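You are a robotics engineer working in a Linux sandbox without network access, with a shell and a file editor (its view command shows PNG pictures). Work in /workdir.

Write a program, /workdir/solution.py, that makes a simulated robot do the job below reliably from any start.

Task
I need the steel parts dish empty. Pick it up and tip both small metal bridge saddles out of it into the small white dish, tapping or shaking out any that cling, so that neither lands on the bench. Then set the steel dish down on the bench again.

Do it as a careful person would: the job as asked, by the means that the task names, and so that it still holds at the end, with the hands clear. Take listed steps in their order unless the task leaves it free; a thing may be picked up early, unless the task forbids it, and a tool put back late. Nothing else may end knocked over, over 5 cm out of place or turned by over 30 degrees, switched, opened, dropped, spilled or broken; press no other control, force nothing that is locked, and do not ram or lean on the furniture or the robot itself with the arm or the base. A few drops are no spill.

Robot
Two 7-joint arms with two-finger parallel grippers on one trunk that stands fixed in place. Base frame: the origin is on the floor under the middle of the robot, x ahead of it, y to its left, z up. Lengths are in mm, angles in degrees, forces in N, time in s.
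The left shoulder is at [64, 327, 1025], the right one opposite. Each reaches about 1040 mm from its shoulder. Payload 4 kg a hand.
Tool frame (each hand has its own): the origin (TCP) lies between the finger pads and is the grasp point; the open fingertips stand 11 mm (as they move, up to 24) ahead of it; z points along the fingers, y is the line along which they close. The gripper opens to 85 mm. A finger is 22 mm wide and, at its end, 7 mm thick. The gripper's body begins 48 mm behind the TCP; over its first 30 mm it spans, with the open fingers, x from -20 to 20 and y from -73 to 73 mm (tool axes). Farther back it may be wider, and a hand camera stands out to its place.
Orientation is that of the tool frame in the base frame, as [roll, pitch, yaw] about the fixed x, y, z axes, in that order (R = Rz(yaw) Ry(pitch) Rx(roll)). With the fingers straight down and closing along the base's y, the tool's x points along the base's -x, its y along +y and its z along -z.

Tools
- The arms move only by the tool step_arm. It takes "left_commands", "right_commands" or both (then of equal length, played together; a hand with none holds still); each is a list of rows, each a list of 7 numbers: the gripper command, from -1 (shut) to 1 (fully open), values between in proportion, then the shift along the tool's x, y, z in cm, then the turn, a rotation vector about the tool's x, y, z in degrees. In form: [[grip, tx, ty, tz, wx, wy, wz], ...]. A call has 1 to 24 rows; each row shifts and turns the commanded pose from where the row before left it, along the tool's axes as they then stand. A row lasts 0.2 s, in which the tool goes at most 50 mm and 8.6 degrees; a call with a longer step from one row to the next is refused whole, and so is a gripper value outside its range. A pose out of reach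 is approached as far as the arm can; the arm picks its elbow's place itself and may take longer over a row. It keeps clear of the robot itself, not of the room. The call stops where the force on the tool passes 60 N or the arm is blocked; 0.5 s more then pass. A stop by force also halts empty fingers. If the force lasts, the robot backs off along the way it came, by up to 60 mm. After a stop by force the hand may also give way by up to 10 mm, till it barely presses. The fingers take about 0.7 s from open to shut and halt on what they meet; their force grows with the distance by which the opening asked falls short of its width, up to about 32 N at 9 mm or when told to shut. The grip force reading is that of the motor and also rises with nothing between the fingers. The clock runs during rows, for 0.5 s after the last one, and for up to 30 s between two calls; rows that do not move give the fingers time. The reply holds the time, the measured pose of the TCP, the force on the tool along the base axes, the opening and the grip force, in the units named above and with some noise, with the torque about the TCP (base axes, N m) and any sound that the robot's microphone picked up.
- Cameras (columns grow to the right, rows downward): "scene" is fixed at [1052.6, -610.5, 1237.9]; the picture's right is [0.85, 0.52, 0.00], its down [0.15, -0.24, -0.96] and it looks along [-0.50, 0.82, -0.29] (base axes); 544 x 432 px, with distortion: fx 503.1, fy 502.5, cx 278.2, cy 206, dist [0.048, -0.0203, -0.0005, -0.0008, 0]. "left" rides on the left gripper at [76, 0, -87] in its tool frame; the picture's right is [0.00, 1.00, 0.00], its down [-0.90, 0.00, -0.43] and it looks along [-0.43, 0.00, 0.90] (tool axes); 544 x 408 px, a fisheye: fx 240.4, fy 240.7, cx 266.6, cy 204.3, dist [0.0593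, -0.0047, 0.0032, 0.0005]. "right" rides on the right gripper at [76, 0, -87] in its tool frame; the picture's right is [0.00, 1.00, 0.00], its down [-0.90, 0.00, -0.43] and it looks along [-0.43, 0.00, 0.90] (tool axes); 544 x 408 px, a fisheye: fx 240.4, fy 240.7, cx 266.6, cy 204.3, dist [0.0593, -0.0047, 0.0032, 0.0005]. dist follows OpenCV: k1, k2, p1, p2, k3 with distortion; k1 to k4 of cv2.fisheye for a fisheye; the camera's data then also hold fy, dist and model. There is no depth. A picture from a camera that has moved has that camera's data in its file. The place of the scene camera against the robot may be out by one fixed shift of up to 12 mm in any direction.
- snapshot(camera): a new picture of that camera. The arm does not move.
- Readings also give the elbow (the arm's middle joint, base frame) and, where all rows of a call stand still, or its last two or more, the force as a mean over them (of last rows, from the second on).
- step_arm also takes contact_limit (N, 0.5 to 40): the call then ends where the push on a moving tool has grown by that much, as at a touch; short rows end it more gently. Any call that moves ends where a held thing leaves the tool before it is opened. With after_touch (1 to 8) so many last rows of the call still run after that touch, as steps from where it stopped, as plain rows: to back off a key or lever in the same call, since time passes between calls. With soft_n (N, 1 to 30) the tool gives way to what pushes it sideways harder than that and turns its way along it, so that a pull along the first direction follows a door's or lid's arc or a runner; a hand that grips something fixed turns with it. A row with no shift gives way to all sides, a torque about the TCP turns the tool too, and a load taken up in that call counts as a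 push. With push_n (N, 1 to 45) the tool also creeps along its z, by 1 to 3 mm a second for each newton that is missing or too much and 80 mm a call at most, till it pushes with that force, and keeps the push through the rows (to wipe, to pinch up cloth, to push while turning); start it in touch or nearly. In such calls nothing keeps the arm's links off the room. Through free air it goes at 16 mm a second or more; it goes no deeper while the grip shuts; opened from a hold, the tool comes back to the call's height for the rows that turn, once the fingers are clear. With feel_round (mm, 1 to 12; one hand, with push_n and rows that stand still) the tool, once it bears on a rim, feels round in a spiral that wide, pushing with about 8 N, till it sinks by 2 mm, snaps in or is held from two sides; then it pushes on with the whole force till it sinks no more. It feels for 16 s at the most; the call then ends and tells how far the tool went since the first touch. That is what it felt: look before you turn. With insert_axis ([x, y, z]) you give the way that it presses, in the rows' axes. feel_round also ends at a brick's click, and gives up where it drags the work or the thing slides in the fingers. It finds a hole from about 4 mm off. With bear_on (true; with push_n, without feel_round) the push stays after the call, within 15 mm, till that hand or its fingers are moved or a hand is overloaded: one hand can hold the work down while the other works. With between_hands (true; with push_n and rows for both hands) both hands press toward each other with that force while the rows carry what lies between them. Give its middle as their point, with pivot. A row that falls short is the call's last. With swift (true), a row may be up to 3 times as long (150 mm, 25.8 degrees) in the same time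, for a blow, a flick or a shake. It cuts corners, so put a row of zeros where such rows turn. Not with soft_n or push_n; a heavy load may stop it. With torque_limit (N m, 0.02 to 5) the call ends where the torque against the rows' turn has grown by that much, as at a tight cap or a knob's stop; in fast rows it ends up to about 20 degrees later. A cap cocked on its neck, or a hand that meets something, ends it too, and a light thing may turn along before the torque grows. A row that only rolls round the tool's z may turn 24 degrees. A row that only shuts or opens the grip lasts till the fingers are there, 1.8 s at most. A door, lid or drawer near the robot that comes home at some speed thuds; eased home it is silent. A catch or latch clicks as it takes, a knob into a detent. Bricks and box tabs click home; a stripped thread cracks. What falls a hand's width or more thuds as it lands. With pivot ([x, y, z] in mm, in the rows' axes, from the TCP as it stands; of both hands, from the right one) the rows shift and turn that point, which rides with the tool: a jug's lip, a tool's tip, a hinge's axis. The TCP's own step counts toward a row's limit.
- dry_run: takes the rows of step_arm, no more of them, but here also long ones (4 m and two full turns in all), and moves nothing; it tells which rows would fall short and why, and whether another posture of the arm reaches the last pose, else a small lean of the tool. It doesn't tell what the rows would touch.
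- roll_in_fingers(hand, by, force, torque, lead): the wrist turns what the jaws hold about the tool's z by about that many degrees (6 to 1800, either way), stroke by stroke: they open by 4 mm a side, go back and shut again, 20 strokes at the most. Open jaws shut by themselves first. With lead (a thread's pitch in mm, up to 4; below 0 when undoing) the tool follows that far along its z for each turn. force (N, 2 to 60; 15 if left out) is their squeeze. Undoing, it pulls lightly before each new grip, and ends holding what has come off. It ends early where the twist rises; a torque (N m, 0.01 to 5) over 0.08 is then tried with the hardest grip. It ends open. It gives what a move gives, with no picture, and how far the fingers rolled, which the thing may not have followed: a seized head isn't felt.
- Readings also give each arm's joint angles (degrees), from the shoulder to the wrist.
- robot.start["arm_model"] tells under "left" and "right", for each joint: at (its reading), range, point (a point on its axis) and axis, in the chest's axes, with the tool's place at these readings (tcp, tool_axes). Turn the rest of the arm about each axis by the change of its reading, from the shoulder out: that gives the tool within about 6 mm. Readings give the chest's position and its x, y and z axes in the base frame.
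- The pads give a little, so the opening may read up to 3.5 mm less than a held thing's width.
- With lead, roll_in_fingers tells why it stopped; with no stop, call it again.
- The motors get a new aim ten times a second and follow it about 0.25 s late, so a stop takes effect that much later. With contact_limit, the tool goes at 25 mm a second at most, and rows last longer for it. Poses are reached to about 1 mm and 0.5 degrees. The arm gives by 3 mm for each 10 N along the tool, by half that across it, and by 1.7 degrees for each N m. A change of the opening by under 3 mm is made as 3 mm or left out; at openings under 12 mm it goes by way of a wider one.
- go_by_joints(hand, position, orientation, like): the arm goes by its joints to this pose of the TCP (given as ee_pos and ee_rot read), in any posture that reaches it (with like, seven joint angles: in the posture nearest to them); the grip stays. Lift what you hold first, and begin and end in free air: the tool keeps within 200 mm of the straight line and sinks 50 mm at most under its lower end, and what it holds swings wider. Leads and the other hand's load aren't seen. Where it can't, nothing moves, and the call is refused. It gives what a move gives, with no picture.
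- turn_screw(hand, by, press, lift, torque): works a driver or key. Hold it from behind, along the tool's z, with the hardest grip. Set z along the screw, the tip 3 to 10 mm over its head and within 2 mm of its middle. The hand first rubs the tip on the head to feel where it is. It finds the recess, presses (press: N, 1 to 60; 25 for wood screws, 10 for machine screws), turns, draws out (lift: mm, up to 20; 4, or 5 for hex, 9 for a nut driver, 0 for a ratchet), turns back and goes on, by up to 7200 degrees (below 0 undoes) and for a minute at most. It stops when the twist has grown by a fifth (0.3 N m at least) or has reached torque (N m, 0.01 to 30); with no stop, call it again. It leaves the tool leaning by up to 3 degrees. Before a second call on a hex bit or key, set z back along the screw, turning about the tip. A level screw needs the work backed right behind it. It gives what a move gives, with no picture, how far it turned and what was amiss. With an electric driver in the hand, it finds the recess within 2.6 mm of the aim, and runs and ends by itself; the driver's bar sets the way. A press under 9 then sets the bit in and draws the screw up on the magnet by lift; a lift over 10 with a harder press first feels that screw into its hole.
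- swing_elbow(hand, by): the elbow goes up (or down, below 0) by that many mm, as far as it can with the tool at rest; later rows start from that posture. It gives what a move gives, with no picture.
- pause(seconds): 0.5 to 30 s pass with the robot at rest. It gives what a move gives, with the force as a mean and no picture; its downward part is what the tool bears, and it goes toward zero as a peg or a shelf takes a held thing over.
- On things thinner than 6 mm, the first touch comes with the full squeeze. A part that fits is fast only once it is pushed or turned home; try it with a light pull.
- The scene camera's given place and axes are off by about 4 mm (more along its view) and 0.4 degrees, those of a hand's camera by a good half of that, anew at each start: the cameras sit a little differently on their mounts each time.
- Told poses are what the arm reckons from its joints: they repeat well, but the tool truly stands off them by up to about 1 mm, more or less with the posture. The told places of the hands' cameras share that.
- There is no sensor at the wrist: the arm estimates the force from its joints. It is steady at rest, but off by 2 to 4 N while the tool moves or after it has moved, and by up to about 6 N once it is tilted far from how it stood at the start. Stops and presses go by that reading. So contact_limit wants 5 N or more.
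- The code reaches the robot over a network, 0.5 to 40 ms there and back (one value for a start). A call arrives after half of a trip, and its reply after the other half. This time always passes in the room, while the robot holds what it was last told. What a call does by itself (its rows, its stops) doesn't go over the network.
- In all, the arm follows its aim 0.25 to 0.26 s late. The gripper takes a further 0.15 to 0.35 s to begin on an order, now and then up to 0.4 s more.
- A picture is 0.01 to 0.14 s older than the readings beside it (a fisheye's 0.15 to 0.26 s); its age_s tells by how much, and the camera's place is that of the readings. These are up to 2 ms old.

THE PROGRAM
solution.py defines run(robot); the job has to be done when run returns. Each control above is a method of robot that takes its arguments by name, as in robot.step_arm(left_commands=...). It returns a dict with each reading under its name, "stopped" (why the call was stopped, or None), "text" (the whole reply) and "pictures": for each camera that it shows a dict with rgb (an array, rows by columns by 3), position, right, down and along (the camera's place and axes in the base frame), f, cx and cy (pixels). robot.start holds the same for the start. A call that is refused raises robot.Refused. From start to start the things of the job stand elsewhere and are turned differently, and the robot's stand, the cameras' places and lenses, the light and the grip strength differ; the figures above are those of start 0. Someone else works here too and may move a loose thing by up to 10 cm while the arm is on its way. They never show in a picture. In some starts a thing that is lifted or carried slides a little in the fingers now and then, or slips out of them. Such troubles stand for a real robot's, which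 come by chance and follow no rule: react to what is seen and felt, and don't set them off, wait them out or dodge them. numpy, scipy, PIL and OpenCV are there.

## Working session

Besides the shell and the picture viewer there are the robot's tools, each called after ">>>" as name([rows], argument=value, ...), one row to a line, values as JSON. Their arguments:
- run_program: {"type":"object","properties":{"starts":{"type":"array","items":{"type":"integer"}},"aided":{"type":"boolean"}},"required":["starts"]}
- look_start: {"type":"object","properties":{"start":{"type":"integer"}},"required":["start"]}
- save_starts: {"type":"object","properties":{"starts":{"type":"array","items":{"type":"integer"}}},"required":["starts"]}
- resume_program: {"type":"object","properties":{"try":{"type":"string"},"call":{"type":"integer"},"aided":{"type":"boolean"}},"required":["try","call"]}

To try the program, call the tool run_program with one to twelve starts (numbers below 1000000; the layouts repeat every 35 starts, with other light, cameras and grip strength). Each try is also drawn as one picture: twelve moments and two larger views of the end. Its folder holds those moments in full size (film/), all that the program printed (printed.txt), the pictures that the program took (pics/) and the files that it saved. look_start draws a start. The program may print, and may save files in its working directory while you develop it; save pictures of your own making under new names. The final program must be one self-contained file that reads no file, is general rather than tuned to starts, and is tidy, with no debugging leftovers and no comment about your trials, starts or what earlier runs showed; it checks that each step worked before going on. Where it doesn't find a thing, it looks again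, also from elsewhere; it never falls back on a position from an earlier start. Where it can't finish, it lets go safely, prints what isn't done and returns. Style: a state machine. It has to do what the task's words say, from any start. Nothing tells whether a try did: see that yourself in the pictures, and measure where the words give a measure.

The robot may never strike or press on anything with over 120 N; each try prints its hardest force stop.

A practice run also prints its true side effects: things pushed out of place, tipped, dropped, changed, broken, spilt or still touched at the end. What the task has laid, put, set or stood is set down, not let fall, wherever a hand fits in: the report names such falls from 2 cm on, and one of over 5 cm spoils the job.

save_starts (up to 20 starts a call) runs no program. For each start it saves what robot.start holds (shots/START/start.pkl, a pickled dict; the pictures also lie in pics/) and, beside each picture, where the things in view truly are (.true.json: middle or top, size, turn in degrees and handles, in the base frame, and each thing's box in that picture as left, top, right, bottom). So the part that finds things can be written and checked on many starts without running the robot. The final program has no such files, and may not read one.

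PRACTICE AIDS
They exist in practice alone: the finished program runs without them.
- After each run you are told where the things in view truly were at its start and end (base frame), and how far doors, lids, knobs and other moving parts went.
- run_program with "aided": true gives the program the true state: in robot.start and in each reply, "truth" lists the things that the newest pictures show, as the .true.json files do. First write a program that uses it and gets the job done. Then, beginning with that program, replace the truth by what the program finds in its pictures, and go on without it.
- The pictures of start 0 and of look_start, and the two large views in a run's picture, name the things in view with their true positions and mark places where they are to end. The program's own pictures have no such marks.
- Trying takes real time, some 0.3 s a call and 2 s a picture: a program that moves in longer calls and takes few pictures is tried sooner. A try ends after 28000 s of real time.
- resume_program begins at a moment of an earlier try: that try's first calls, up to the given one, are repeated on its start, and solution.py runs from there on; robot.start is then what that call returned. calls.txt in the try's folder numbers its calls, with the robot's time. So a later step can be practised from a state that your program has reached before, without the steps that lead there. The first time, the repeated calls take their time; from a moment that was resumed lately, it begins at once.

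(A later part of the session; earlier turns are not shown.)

>>> run_program(starts=[5029,5030,5031,5032,5033,5034,5035,5036,5037,5038,5039])

```text
start 5029: the program ran to its end; ended at 55 s after 44 calls; force stops 0; side effects: none; picture: runs/044_start5029/film.png
truly, at the start (base frame, mm): steel parts dish middle [900.0, -100.0, 865.0], turned -90.0 degrees; small oil dish middle [882.0, 152.0, 864.0], turned -98.0 degrees; bridge saddle middle [900.0, -115.0, 867.0], turned -90.0 degrees; bridge saddle middle [900.0, -85.0, 867.0], turned -90.0 degrees
truly, at the end (base frame, mm): steel parts dish middle [896.0, -99.0, 865.0], turned -85.0 degrees; small oil dish middle [882.0, 152.0, 864.0], turned -98.0 degrees; bridge saddle middle [871.0, 145.0, 857.0], turned -70.0 degrees; bridge saddle middle [892.0, 163.0, 860.0], turned -172.0 degrees; stained rag middle [1128.0, 246.0, 880.0], its own corners [[1111.0, 338.0, 854.0], [1077.0, 166.0, 855.0], [1150.0, 157.0, 857.0], [1178.0, 306.0, 853.0]], 71% lying open; truss rod wrench middle [1136.0, 94.0, 858.0], turned -90.0 degrees; maple offcut middle [1138.0, 254.0, 880.0], turned -100.0 degrees; neck rest middle [1200.0, 202.0, 877.0], turned -90.0 degrees; yellow duster middle [892.0, 518.0, 851.0], its own corners [[758.0, 655.0, 851.0], [754.0, 395.0, 851.0], [1017.0, 388.0, 851.0], [1021.0, 648.0, 851.0]], 100% lying open; felt polishing wheel middle [1217.0, 135.0, 867.0], turned to -0.0 degrees (shut 0.0, open 360.0); low e tuning key middle [1142.0, 412.0, 884.0], turned to 0.0 degrees (shut 0.0, open 360.0); grey ruled work mat middle [1185.0, -50.0, 854.0], turned -90.0 degrees
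truly, parts that move: felt polishing wheel turns from 0 (shut) to 360 (open) degrees: -0 at the start, -0 to -0 on the way, -0 at the end; low e tuning key turns from 0 (shut) to 360 (open) degrees: 0 at the start, 0 to 0 on the way, 0 at the end; a string tuning key turns from 0 (shut) to 360 (open) degrees: 0 at the start, 0 to 0 on the way, 0 at the end
Done: the steel dish stands empty and both saddles are seen in the white dish.

start 5030: the program ran to its end; ended at 52 s after 42 calls; force stops 0; side effects: none; picture: runs/044_start5030/film.png
truly, at the start (base frame, mm): steel parts dish middle [850.0, -150.0, 865.0], turned -90.0 degrees; small oil dish middle [840.0, -9.0, 864.0], turned -75.0 degrees; bridge saddle middle [850.0, -165.0, 867.0], turned -90.0 degrees; bridge saddle middle [850.0, -135.0, 867.0], turned -90.0 degrees
truly, at the end (base frame, mm): steel parts dish middle [849.0, -152.0, 865.0], turned -89.0 degrees; small oil dish middle [840.0, -9.0, 864.0], turned -75.0 degrees; bridge saddle middle [844.0, -18.0, 857.0], turned 79.0 degrees; bridge saddle middle [826.0, -17.0, 859.0], turned 109.0 degrees; truss rod wrench middle [1086.0, 44.0, 858.0], turned -90.0 degrees; grey ruled work mat middle [1135.0, -100.0, 854.0], turned -90.0 degrees; stained rag middle [1078.0, 196.0, 880.0], its own corners [[1061.0, 288.0, 854.0], [1027.0, 116.0, 855.0], [1100.0, 107.0, 857.0], [1128.0, 256.0, 853.0]], 71% lying open; felt polishing wheel middle [1167.0, 85.0, 867.0], turned to -0.0 degrees (shut 0.0, open 360.0); electric guitar middle [1152.0, -9.0, 885.0], turned -90.0 degrees; neck rest middle [1150.0, 152.0, 877.0], turned -90.0 degrees
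truly, parts that move: felt polishing wheel turns from 0 (shut) to 360 (open) degrees: -0 at the start, -0 to -0 on the way, -0 at the end
Done: the steel dish stands empty and both saddles are seen in the white dish.

start 5031: the program ran to its end; ended at 55 s after 42 calls; force stops 0; side effects: none; picture: runs/044_start5031/film.png
truly, at the start (base frame, mm): steel parts dish middle [900.0, -100.0, 865.0], turned -90.0 degrees; small oil dish middle [936.0, 145.0, 864.0], turned -67.0 degrees; bridge saddle middle [900.0, -115.0, 867.0], turned -90.0 degrees; bridge saddle middle [900.0, -85.0, 867.0], turned -90.0 degrees
truly, at the end (base frame, mm): steel parts dish middle [898.0, -97.0, 865.0], turned -85.0 degrees; small oil dish middle [936.0, 145.0, 864.0], turned -67.0 degrees; bridge saddle middle [944.0, 143.0, 857.0], turned 31.0 degrees; bridge saddle middle [923.0, 140.0, 857.0], turned 24.0 degrees; stained rag middle [1128.0, 246.0, 880.0], its own corners [[1111.0, 337.0, 854.0], [1077.0, 166.0, 855.0], [1150.0, 157.0, 857.0], [1178.0, 306.0, 853.0]], 71% lying open; truss rod wrench middle [1136.0, 94.0, 858.0], turned -90.0 degrees; neck rest middle [1200.0, 202.0, 877.0], turned -90.0 degrees; felt polishing wheel middle [1217.0, 135.0, 867.0], turned to -0.0 degrees (shut 0.0, open 360.0); low e tuning key middle [1142.0, 412.0, 884.0], turned to 0.0 degrees (shut 0.0, open 360.0); grey ruled work mat middle [1185.0, -50.0, 854.0], turned -90.0 degrees; black bench mat middle [1233.0, 284.0, 851.0], turned -90.0 degrees; small oil bottle middle [1269.0, 192.0, 878.0], turned -90.0 degrees; yellow duster middle [892.0, 518.0, 851.0], its own corners [[758.0, 655.0, 851.0], [754.0, 395.0, 851.0], [1017.0, 387.0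, 851.0], [1021.0, 648.0, 851.0]], 100% lying open; a string tuning key middle [1146.0, 448.0, 884.0], turned to 0.0 degrees (shut 0.0, open 360.0); white plug adapter middle [1291.0, 235.0, 907.0], turned 115.0 degrees; shim packet middle [1245.0, -16.0, 858.0], turned -70.0 degrees
truly, parts that move: low e tuning key turns from 0 (shut) to 360 (open) degrees: 0 at the start, 0 to 0 on the way, 0 at the end; a string tuning key turns from 0 (shut) to 360 (open) degrees: 0 at the start, 0 to 0 on the way, 0 at the end; d string tuning key turns from 0 (shut) to 360 (open) degrees: 0 at the start, 0 to 0 on the way, 0 at the end; felt polishing wheel turns from 0 (shut) to 360 (open) degrees: -0 at the start, -0 to -0 on the way, -0 at the end
Done: the steel dish stands empty and both saddles are seen in the white dish.

start 5032: the program ran to its end; ended at 60 s after 46 calls; force stops 0; side effects: none; picture: runs/044_start5032/film.png
truly, at the start (base frame, mm): steel parts dish middle [800.0, -100.0, 865.0], turned -90.0 degrees; small oil dish middle [736.0, 219.0, 864.0], turned 140.0 degrees; bridge saddle middle [800.0, -115.0, 867.0], turned -90.0 degrees; bridge saddle middle [800.0, -85.0, 867.0], turned -90.0 degrees
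truly, at the end (base frame, mm): steel parts dish middle [800.0, -100.0, 865.0], turned -90.0 degrees; small oil dish middle [736.0, 219.0, 864.0], turned 140.0 degrees; bridge saddle middle [748.0, 212.0, 857.0], turned -32.0 degrees; bridge saddle middle [741.0, 223.0, 859.0], turned 112.0 degrees; stained rag middle [1028.0, 246.0, 880.0], its own corners [[1011.0, 337.0, 854.0], [977.0, 166.0, 855.0], [1050.0, 157.0, 857.0], [1078.0, 306.0, 853.0]], 71% lying open; truss rod wrench middle [1036.0, 94.0, 858.0], turned -90.0 degrees; yellow duster middle [792.0, 518.0, 851.0], its own corners [[658.0, 655.0, 851.0], [654.0, 395.0, 851.0], [917.0, 387.0, 851.0], [921.0, 648.0, 851.0]], 100% lying open; neck rest middle [1100.0, 202.0, 877.0], turned -90.0 degrees; low e tuning key middle [1042.0, 412.0, 884.0], turned to 0.0 degrees (shut 0.0, open 360.0)
truly, parts that move: low e tuning key turns from 0 (shut) to 360 (open) degrees: 0 at the start, 0 to 0 on the way, 0 at the end; felt polishing wheel turns from 0 (shut) to 360 (open) degrees: -0 at the start, -0 to -0 on the way, -0 at the end; a string tuning key turns from 0 (shut) to 360 (open) degrees: 0 at the start, 0 to 0 on the way, 0 at the end
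Done: the steel dish stands empty and both saddles are seen in the white dish.

start 5033: the program ran to its end; ended at 57 s after 44 calls; force stops 0; side effects: none; picture: runs/044_start5033/film.png
truly, at the start (base frame, mm): steel parts dish middle [850.0, -150.0, 865.0], turned -90.0 degrees; small oil dish middle [857.0, 94.0, 864.0], turned -164.0 degrees; bridge saddle middle [850.0, -165.0, 867.0], turned -90.0 degrees; bridge saddle middle [850.0, -135.0, 867.0], turned -90.0 degrees
truly, at the end (base frame, mm): steel parts dish middle [849.0, -150.0, 865.0], turned -90.0 degrees; small oil dish middle [857.0, 94.0, 864.0], turned -164.0 degrees; bridge saddle middle [854.0, 86.0, 857.0], turned -71.0 degrees; bridge saddle middle [853.0, 102.0, 857.0], turned 110.0 degrees; stained rag middle [1078.0, 196.0, 880.0], its own corners [[1061.0, 287.0, 854.0], [1027.0, 116.0, 855.0], [1100.0, 107.0, 857.0], [1128.0, 256.0, 853.0]], 71% lying open; truss rod wrench middle [1086.0, 44.0, 858.0], turned -90.0 degrees; maple offcut middle [1088.0, 204.0, 880.0], turned -100.0 degrees; neck rest middle [1150.0, 152.0, 877.0], turned -90.0 degrees; felt polishing wheel middle [1167.0, 85.0, 867.0], turned to -0.0 degrees (shut 0.0, open 360.0); yellow duster middle [842.0, 468.0, 851.0], its own corners [[708.0, 605.0, 851.0], [704.0, 345.0, 851.0], [967.0, 337.0, 851.0], [971.0, 598.0, 851.0]], 100% lying open; low e tuning key middle [1092.0, 362.0, 884.0], turned to 0.0 degrees (shut 0.0, open 360.0); grey ruled work mat middle [1135.0, -100.0, 854.0], turned -90.0 degrees; black bench mat middle [1183.0, 234.0, 851.0], turned -90.0 degrees; a string tuning key middle [1096.0, 398.0, 884.0], turned to 0.0 degrees (shut 0.0, open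 360.0); small oil bottle middle [1219.0, 142.0, 878.0], turned -90.0 degrees
truly, parts that move: low e tuning key turns from 0 (shut) to 360 (open) degrees: 0 at the start, 0 to 0 on the way, 0 at the end; a string tuning key turns from 0 (shut) to 360 (open) degrees: 0 at the start, 0 to 0 on the way, 0 at the end; d string tuning key turns from 0 (shut) to 360 (open) degrees: 0 at the start, 0 to 0 on the way, 0 at the end; felt polishing wheel turns from 0 (shut) to 360 (open) degrees: -0 at the start, -0 to -0 on the way, -0 at the end
Done: the steel dish stands empty and both saddles are seen in the white dish.

start 5034: the program ran to its end; ended at 78 s after 63 calls; force stops 0; side effects: none; picture: runs/044_start5034/film.png
truly, at the start (base frame, mm): steel parts dish middle [850.0, -150.0, 865.0], turned -90.0 degrees; small oil dish middle [735.0, -124.0, 864.0], turned -86.0 degrees; bridge saddle middle [850.0, -165.0, 867.0], turned -90.0 degrees; bridge saddle middle [850.0, -135.0, 867.0], turned -90.0 degrees
truly, at the end (base frame, mm): steel parts dish middle [848.0, -151.0, 865.0], turned -31.0 degrees; small oil dish middle [735.0, -124.0, 864.0], turned -86.0 degrees; bridge saddle middle [730.0, -114.0, 857.0], turned 84.0 degrees; bridge saddle middle [724.0, -127.0, 857.0], turned -86.0 degrees
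truly, parts that move: felt polishing wheel turns from 0 (shut) to 360 (open) degrees: -0 at the start, -0 to -0 on the way, -0 at the end
Trouble in TILT: stopped in row 10 (right hand): the held thing left the tool; the commanded pose is now the measured one
The steel dish fell while tipped; a saddle may have been thrown out of sight.
Done: the steel dish stands empty and both saddles are seen in the white dish.

start 5035: the program ran to its end; ended at 74 s after 60 calls; force stops 0; side effects: none; picture: runs/044_start5035/film.png
truly, at the start (base frame, mm): steel parts dish middle [850.0, -150.0, 865.0], turned -90.0 degrees; small oil dish middle [895.0, 132.0, 864.0], turned 73.0 degrees; bridge saddle middle [850.0, -165.0, 867.0], turned -90.0 degrees; bridge saddle middle [850.0, -135.0, 867.0], turned -90.0 degrees
truly, at the end (base frame, mm): steel parts dish middle [849.0, -150.0, 865.0], turned -65.0 degrees; small oil dish middle [879.0, 75.0, 864.0], turned 80.0 degrees; bridge saddle middle [885.0, 83.0, 857.0], turned 49.0 degrees; bridge saddle middle [868.0, 78.0, 860.0], turned 103.0 degrees; stained rag middle [1078.0, 196.0, 880.0], its own corners [[1061.0, 287.0, 854.0], [1027.0, 116.0, 855.0], [1100.0, 107.0, 857.0], [1128.0, 256.0, 853.0]], 71% lying open; truss rod wrench middle [1086.0, 44.0, 858.0], turned -90.0 degrees; neck rest middle [1150.0, 152.0, 877.0], turned -90.0 degrees; felt polishing wheel middle [1167.0, 85.0, 867.0], turned to -0.0 degrees (shut 0.0, open 360.0); grey ruled work mat middle [1135.0, -100.0, 854.0], turned -90.0 degrees; low e tuning key middle [1092.0, 362.0, 884.0], turned to 0.0 degrees (shut 0.0, open 360.0); small oil bottle middle [1219.0, 142.0, 878.0], turned -90.0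 degrees; black bench mat middle [1183.0, 234.0, 851.0], turned -90.0 degrees; yellow duster middle [842.0, 468.0, 851.0], its own corners [[708.0, 605.0, 851.0], [704.0, 345.0, 851.0], [967.0, 337.0, 851.0], [971.0, 598.0, 851.0]], 100% lying open; shim packet middle [1195.0, -66.0, 858.0], turned -70.0 degrees; a string tuning key middle [1096.0, 398.0, 884.0], turned to 0.0 degrees (shut 0.0, open 360.0); white plug adapter middle [1241.0, 185.0, 907.0], turned 115.0 degrees
truly, parts that move: low e tuning key turns from 0 (shut) to 360 (open) degrees: 0 at the start, 0 to 0 on the way, 0 at the end; a string tuning key turns from 0 (shut) to 360 (open) degrees: 0 at the start, 0 to 0 on the way, 0 at the end; d string tuning key turns from 0 (shut) to 360 (open) degrees: 0 at the start, 0 to 0 on the way, 0 at the end; felt polishing wheel turns from 0 (shut) to 360 (open) degrees: -0 at the start, -0 to -0 on the way, -0 at the end
Trouble in LEVEL: stopped in row 16 (left hand): the held thing left the tool; the commanded pose is now the measured one
Done: the steel dish stands empty and both saddles are seen in the white dish.

start 5036: the program ran to its end; ended at 54 s after 42 calls; force stops 0; side effects: none; picture: runs/044_start5036/film.png
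truly, at the start (base frame, mm): steel parts dish middle [800.0, -150.0, 865.0], turned -90.0 degrees; small oil dish middle [829.0, 3.0, 864.0], turned 96.0 degrees; bridge saddle middle [800.0, -165.0, 867.0], turned -90.0 degrees; bridge saddle middle [800.0, -135.0, 867.0], turned -90.0 degrees
truly, at the end (base frame, mm): steel parts dish middle [801.0, -148.0, 865.0], turned -91.0 degrees; small oil dish middle [829.0, 3.0, 864.0], turned 96.0 degrees; bridge saddle middle [816.0, 7.0, 859.0], turned -154.0 degrees; bridge saddle middle [819.0, 18.0, 863.0], turned 126.0 degrees; truss rod wrench middle [1036.0, 44.0, 858.0], turned -90.0 degrees; stained rag middle [1028.0, 196.0, 880.0], its own corners [[1011.0, 287.0, 854.0], [977.0, 116.0, 855.0], [1050.0, 107.0, 857.0], [1078.0, 256.0, 853.0]], 71% lying open; grey ruled work mat middle [1085.0, -100.0, 854.0], turned -90.0 degrees; maple offcut middle [1038.0, 204.0, 880.0], turned -100.0 degrees; neck rest middle [1100.0, 152.0, 877.0], turned -90.0 degrees; electric guitar middle [1102.0, -10.0, 885.0], turned -90.0 degrees; black key case middle [1173.0, -4.0, 859.0], turned -82.0 degrees; long blue microfibre cloth middle [1190.0, 56.0, 869.0]; small oil bottle middle [1169.0, 142.0, 878.0], turned -90.0 degrees
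truly, parts that move: felt polishing wheel turns from 0 (shut) to 360 (open) degrees: -0 at the start, -0 to -0 on the way, -0 at the end; low e tuning key turns from 0 (shut) to 360 (open) degrees: 0 at the start, 0 to 0 on the way, 0 at the end
Done: the steel dish stands empty and both saddles are seen in the white dish.

start 5037: the program ran to its end; ended at 83 s after 64 calls; force stops 0; side effects: none; picture: runs/044_start5037/film.png
truly, at the start (base frame, mm): steel parts dish middle [850.0, -100.0, 865.0], turned -90.0 degrees; small oil dish middle [789.0, 99.0, 864.0], turned 6.0 degrees; bridge saddle middle [850.0, -115.0, 867.0], turned -90.0 degrees; bridge saddle middle [850.0, -85.0, 867.0], turned -90.0 degrees
truly, at the end (base frame, mm): steel parts dish middle [851.0, -102.0, 865.0], turned -88.0 degrees; small oil dish middle [789.0, 99.0, 864.0], turned 6.0 degrees; bridge saddle middle [775.0, 86.0, 864.0], turned 156.0 degrees; bridge saddle middle [785.0, 105.0, 857.0], turned -125.0 degrees; truss rod wrench middle [1086.0, 94.0, 858.0], turned -90.0 degrees; stained rag middle [1078.0, 246.0, 880.0], its own corners [[1061.0, 338.0, 854.0], [1027.0, 166.0, 855.0], [1100.0, 157.0, 857.0], [1128.0, 306.0, 853.0]], 71% lying open; grey ruled work mat middle [1135.0, -50.0, 854.0], turned -90.0 degrees; neck rest middle [1150.0, 202.0, 877.0], turned -90.0 degrees
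truly, parts that move: felt polishing wheel turns from 0 (shut) to 360 (open) degrees: -0 at the start, -0 to -0 on the way, -0 at the end
The steel dish has slid in the fingers; setting it down for a new grip.
Done: the steel dish stands empty and both saddles are seen in the white dish.

start 5038: the program ran to its end; ended at 51 s after 38 calls; force stops 0; side effects: none; picture: runs/044_start5038/film.png
truly, at the start (base frame, mm): steel parts dish middle [800.0, -100.0, 865.0], turned -90.0 degrees; small oil dish middle [842.0, 34.0, 864.0], turned 38.0 degrees; bridge saddle middle [800.0, -115.0, 867.0], turned -90.0 degrees; bridge saddle middle [800.0, -85.0, 867.0], turned -90.0 degrees
truly, at the end (base frame, mm): steel parts dish middle [800.0, -103.0, 865.0], turned -91.0 degrees; small oil dish middle [842.0, 34.0, 864.0], turned 38.0 degrees; bridge saddle middle [842.0, 19.0, 859.0], turned -154.0 degrees; bridge saddle middle [834.0, 26.0, 857.0], turned -62.0 degrees; truss rod wrench middle [1036.0, 94.0, 858.0], turned -90.0 degrees; grey ruled work mat middle [1085.0, -50.0, 854.0], turned -90.0 degrees; stained rag middle [1028.0, 246.0, 880.0], its own corners [[1011.0, 337.0, 854.0], [977.0, 166.0, 855.0], [1050.0, 157.0, 857.0], [1078.0, 306.0, 853.0]], 71% lying open; maple offcut middle [1038.0, 254.0, 880.0], turned -100.0 degrees; electric guitar middle [1102.0, 40.0, 885.0], turned -90.0 degrees; neck rest middle [1100.0, 202.0, 877.0], turned -90.0 degrees; black key case middle [1173.0, 46.0, 859.0], turned -82.0 degrees; low e string end middle [1039.0, -326.0, 905.0]; long blue microfibre cloth middle [1190.0, 106.0, 869.0]; a string end middle [1041.0, -327.0, 905.0]; d string end middle [1042.0,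 -328.0, 906.0]; small oil bottle middle [1169.0, 192.0, 878.0], turned -90.0 degrees
truly, parts that move: felt polishing wheel turns from 0 (shut) to 360 (open) degrees: -0 at the start, -0 to -0 on the way, -0 at the end
Done: the steel dish stands empty and both saddles are seen in the white dish.

start 5039: the program ran to its end; ended at 57 s after 44 calls; force stops 0; side effects: none; picture: runs/044_start5039/film.png
truly, at the start (base frame, mm): steel parts dish middle [900.0, -50.0, 865.0], turned -90.0 degrees; small oil dish middle [785.0, 181.0, 864.0], turned -20.0 degrees; bridge saddle middle [900.0, -65.0, 867.0], turned -90.0 degrees; bridge saddle middle [900.0, -35.0, 867.0], turned -90.0 degrees
truly, at the end (base frame, mm): steel parts dish middle [900.0, -50.0, 865.0], turned -87.0 degrees; small oil dish middle [845.0, 106.0, 864.0], turned -26.0 degrees; bridge saddle middle [842.0, 103.0, 857.0], turned 152.0 degrees; bridge saddle middle [829.0, 107.0, 864.0], turned -168.0 degrees; truss rod wrench middle [1136.0, 144.0, 858.0], turned -90.0 degrees; stained rag middle [1128.0, 296.0, 880.0], its own corners [[1111.0, 388.0, 854.0], [1077.0, 216.0, 855.0], [1150.0, 207.0, 857.0], [1178.0, 356.0, 853.0]], 71% lying open; grey ruled work mat middle [1185.0, 0.0, 854.0], turned -90.0 degrees
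truly, parts that move: felt polishing wheel turns from 0 (shut) to 360 (open) degrees: -0 at the start, -0 to -0 on the way, -0 at the end
Done: the steel dish stands empty and both saddles are seen in the white dish.
```

View /workdir/runs/043_start5023/film.png

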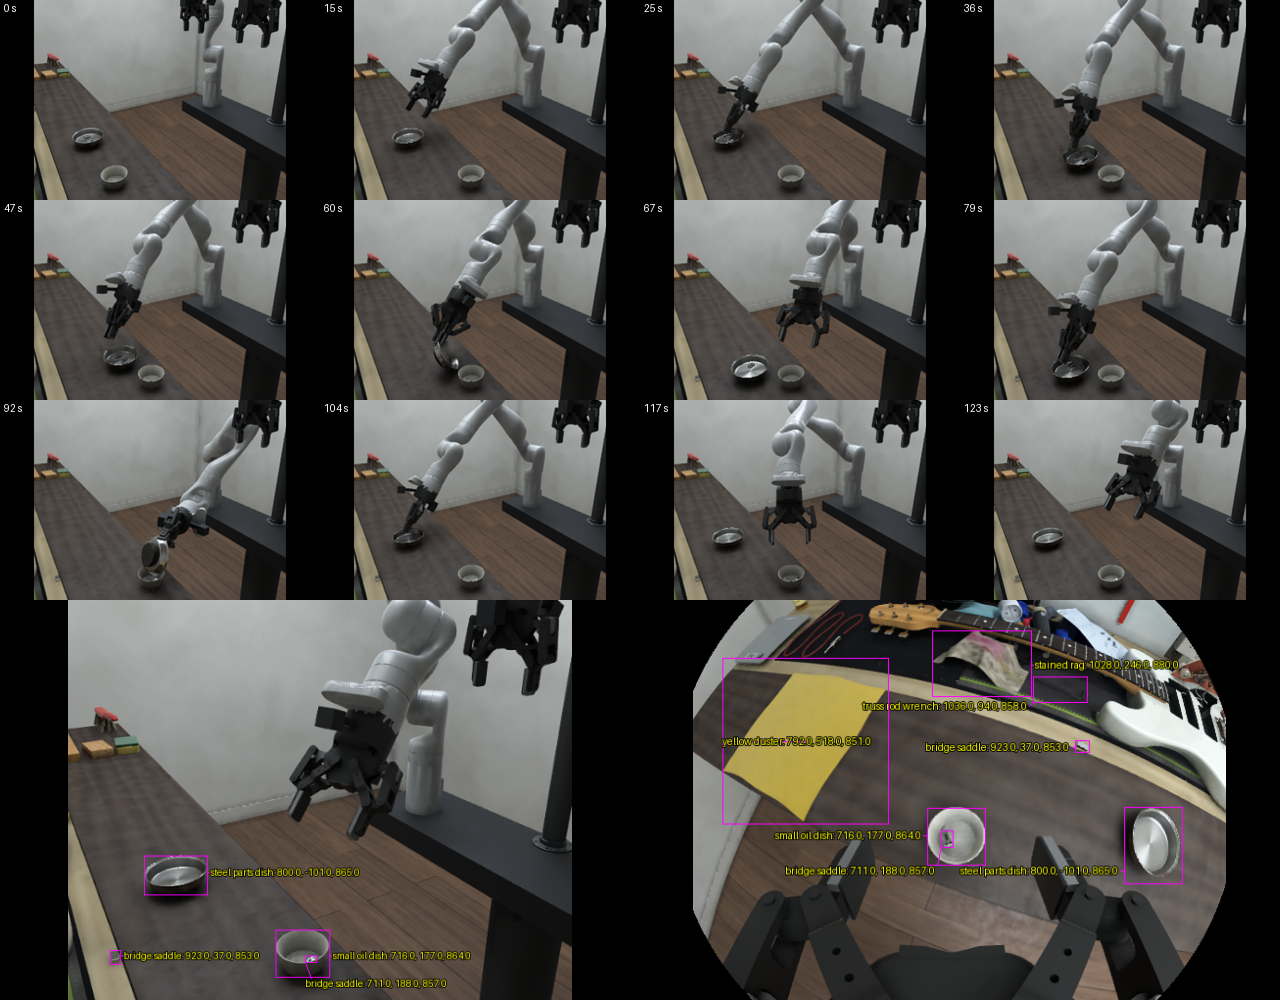

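```bash
cd /workdir; md5sum solution.py dev/solution_041.py; for d in runs/041_* runs/043_* runs/044_*; do n=$(grep -c "left the tool" $d/printed.txt); s=$(grep -c "has slid" $d/printed.txt); [ "$n$s" != "00" ] && echo "$d drops $n slides $s $(grep -o 'Trouble in [A-Z_]*' $d/printed.txt | tr '\n' ' ')"; done; cat runs/04[134]_*/printed.txt | cut -c1-45 | sort | uniq -c
```

```text
4fdbfc6b974e24c50fcea8df726c1aa5  solution.py
4fdbfc6b974e24c50fcea8df726c1aa5  dev/solution_041.py
runs/041_start5009 drops 1 slides 0 Trouble in CARRY 
runs/041_start5012 drops 1 slides 0 Trouble in LEVEL 
runs/043_start5017 drops 1 slides 1 Trouble in LEVEL 
runs/043_start5019 drops 0 slides 1 
runs/043_start5021 drops 0 slides 2 
runs/043_start5023 drops 1 slides 1 Trouble in POUR 
runs/044_start5034 drops 1 slides 0 Trouble in TILT 
runs/044_start5035 drops 1 slides 0 Trouble in LEVEL 
runs/044_start5037 drops 0 slides 1 
     33 Done: the steel dish stands empty and both sa
      2 Not confirmed: the steel dish stands empty, b
      2 The steel dish fell while tipped; a saddle ma
      6 The steel dish has slid in the fingers; setti
      1 Trouble in CARRY: stopped in row 6 (left hand
      1 Trouble in LEVEL: stopped in row 11 (left han
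      1 Trouble in LEVEL: stopped in row 16 (left han
      1 Trouble in LEVEL: stopped in row 17 (left han
      1 Trouble in POUR: stopped in row 5 (right hand
      1 Trouble in TILT: stopped in row 10 (right han
```

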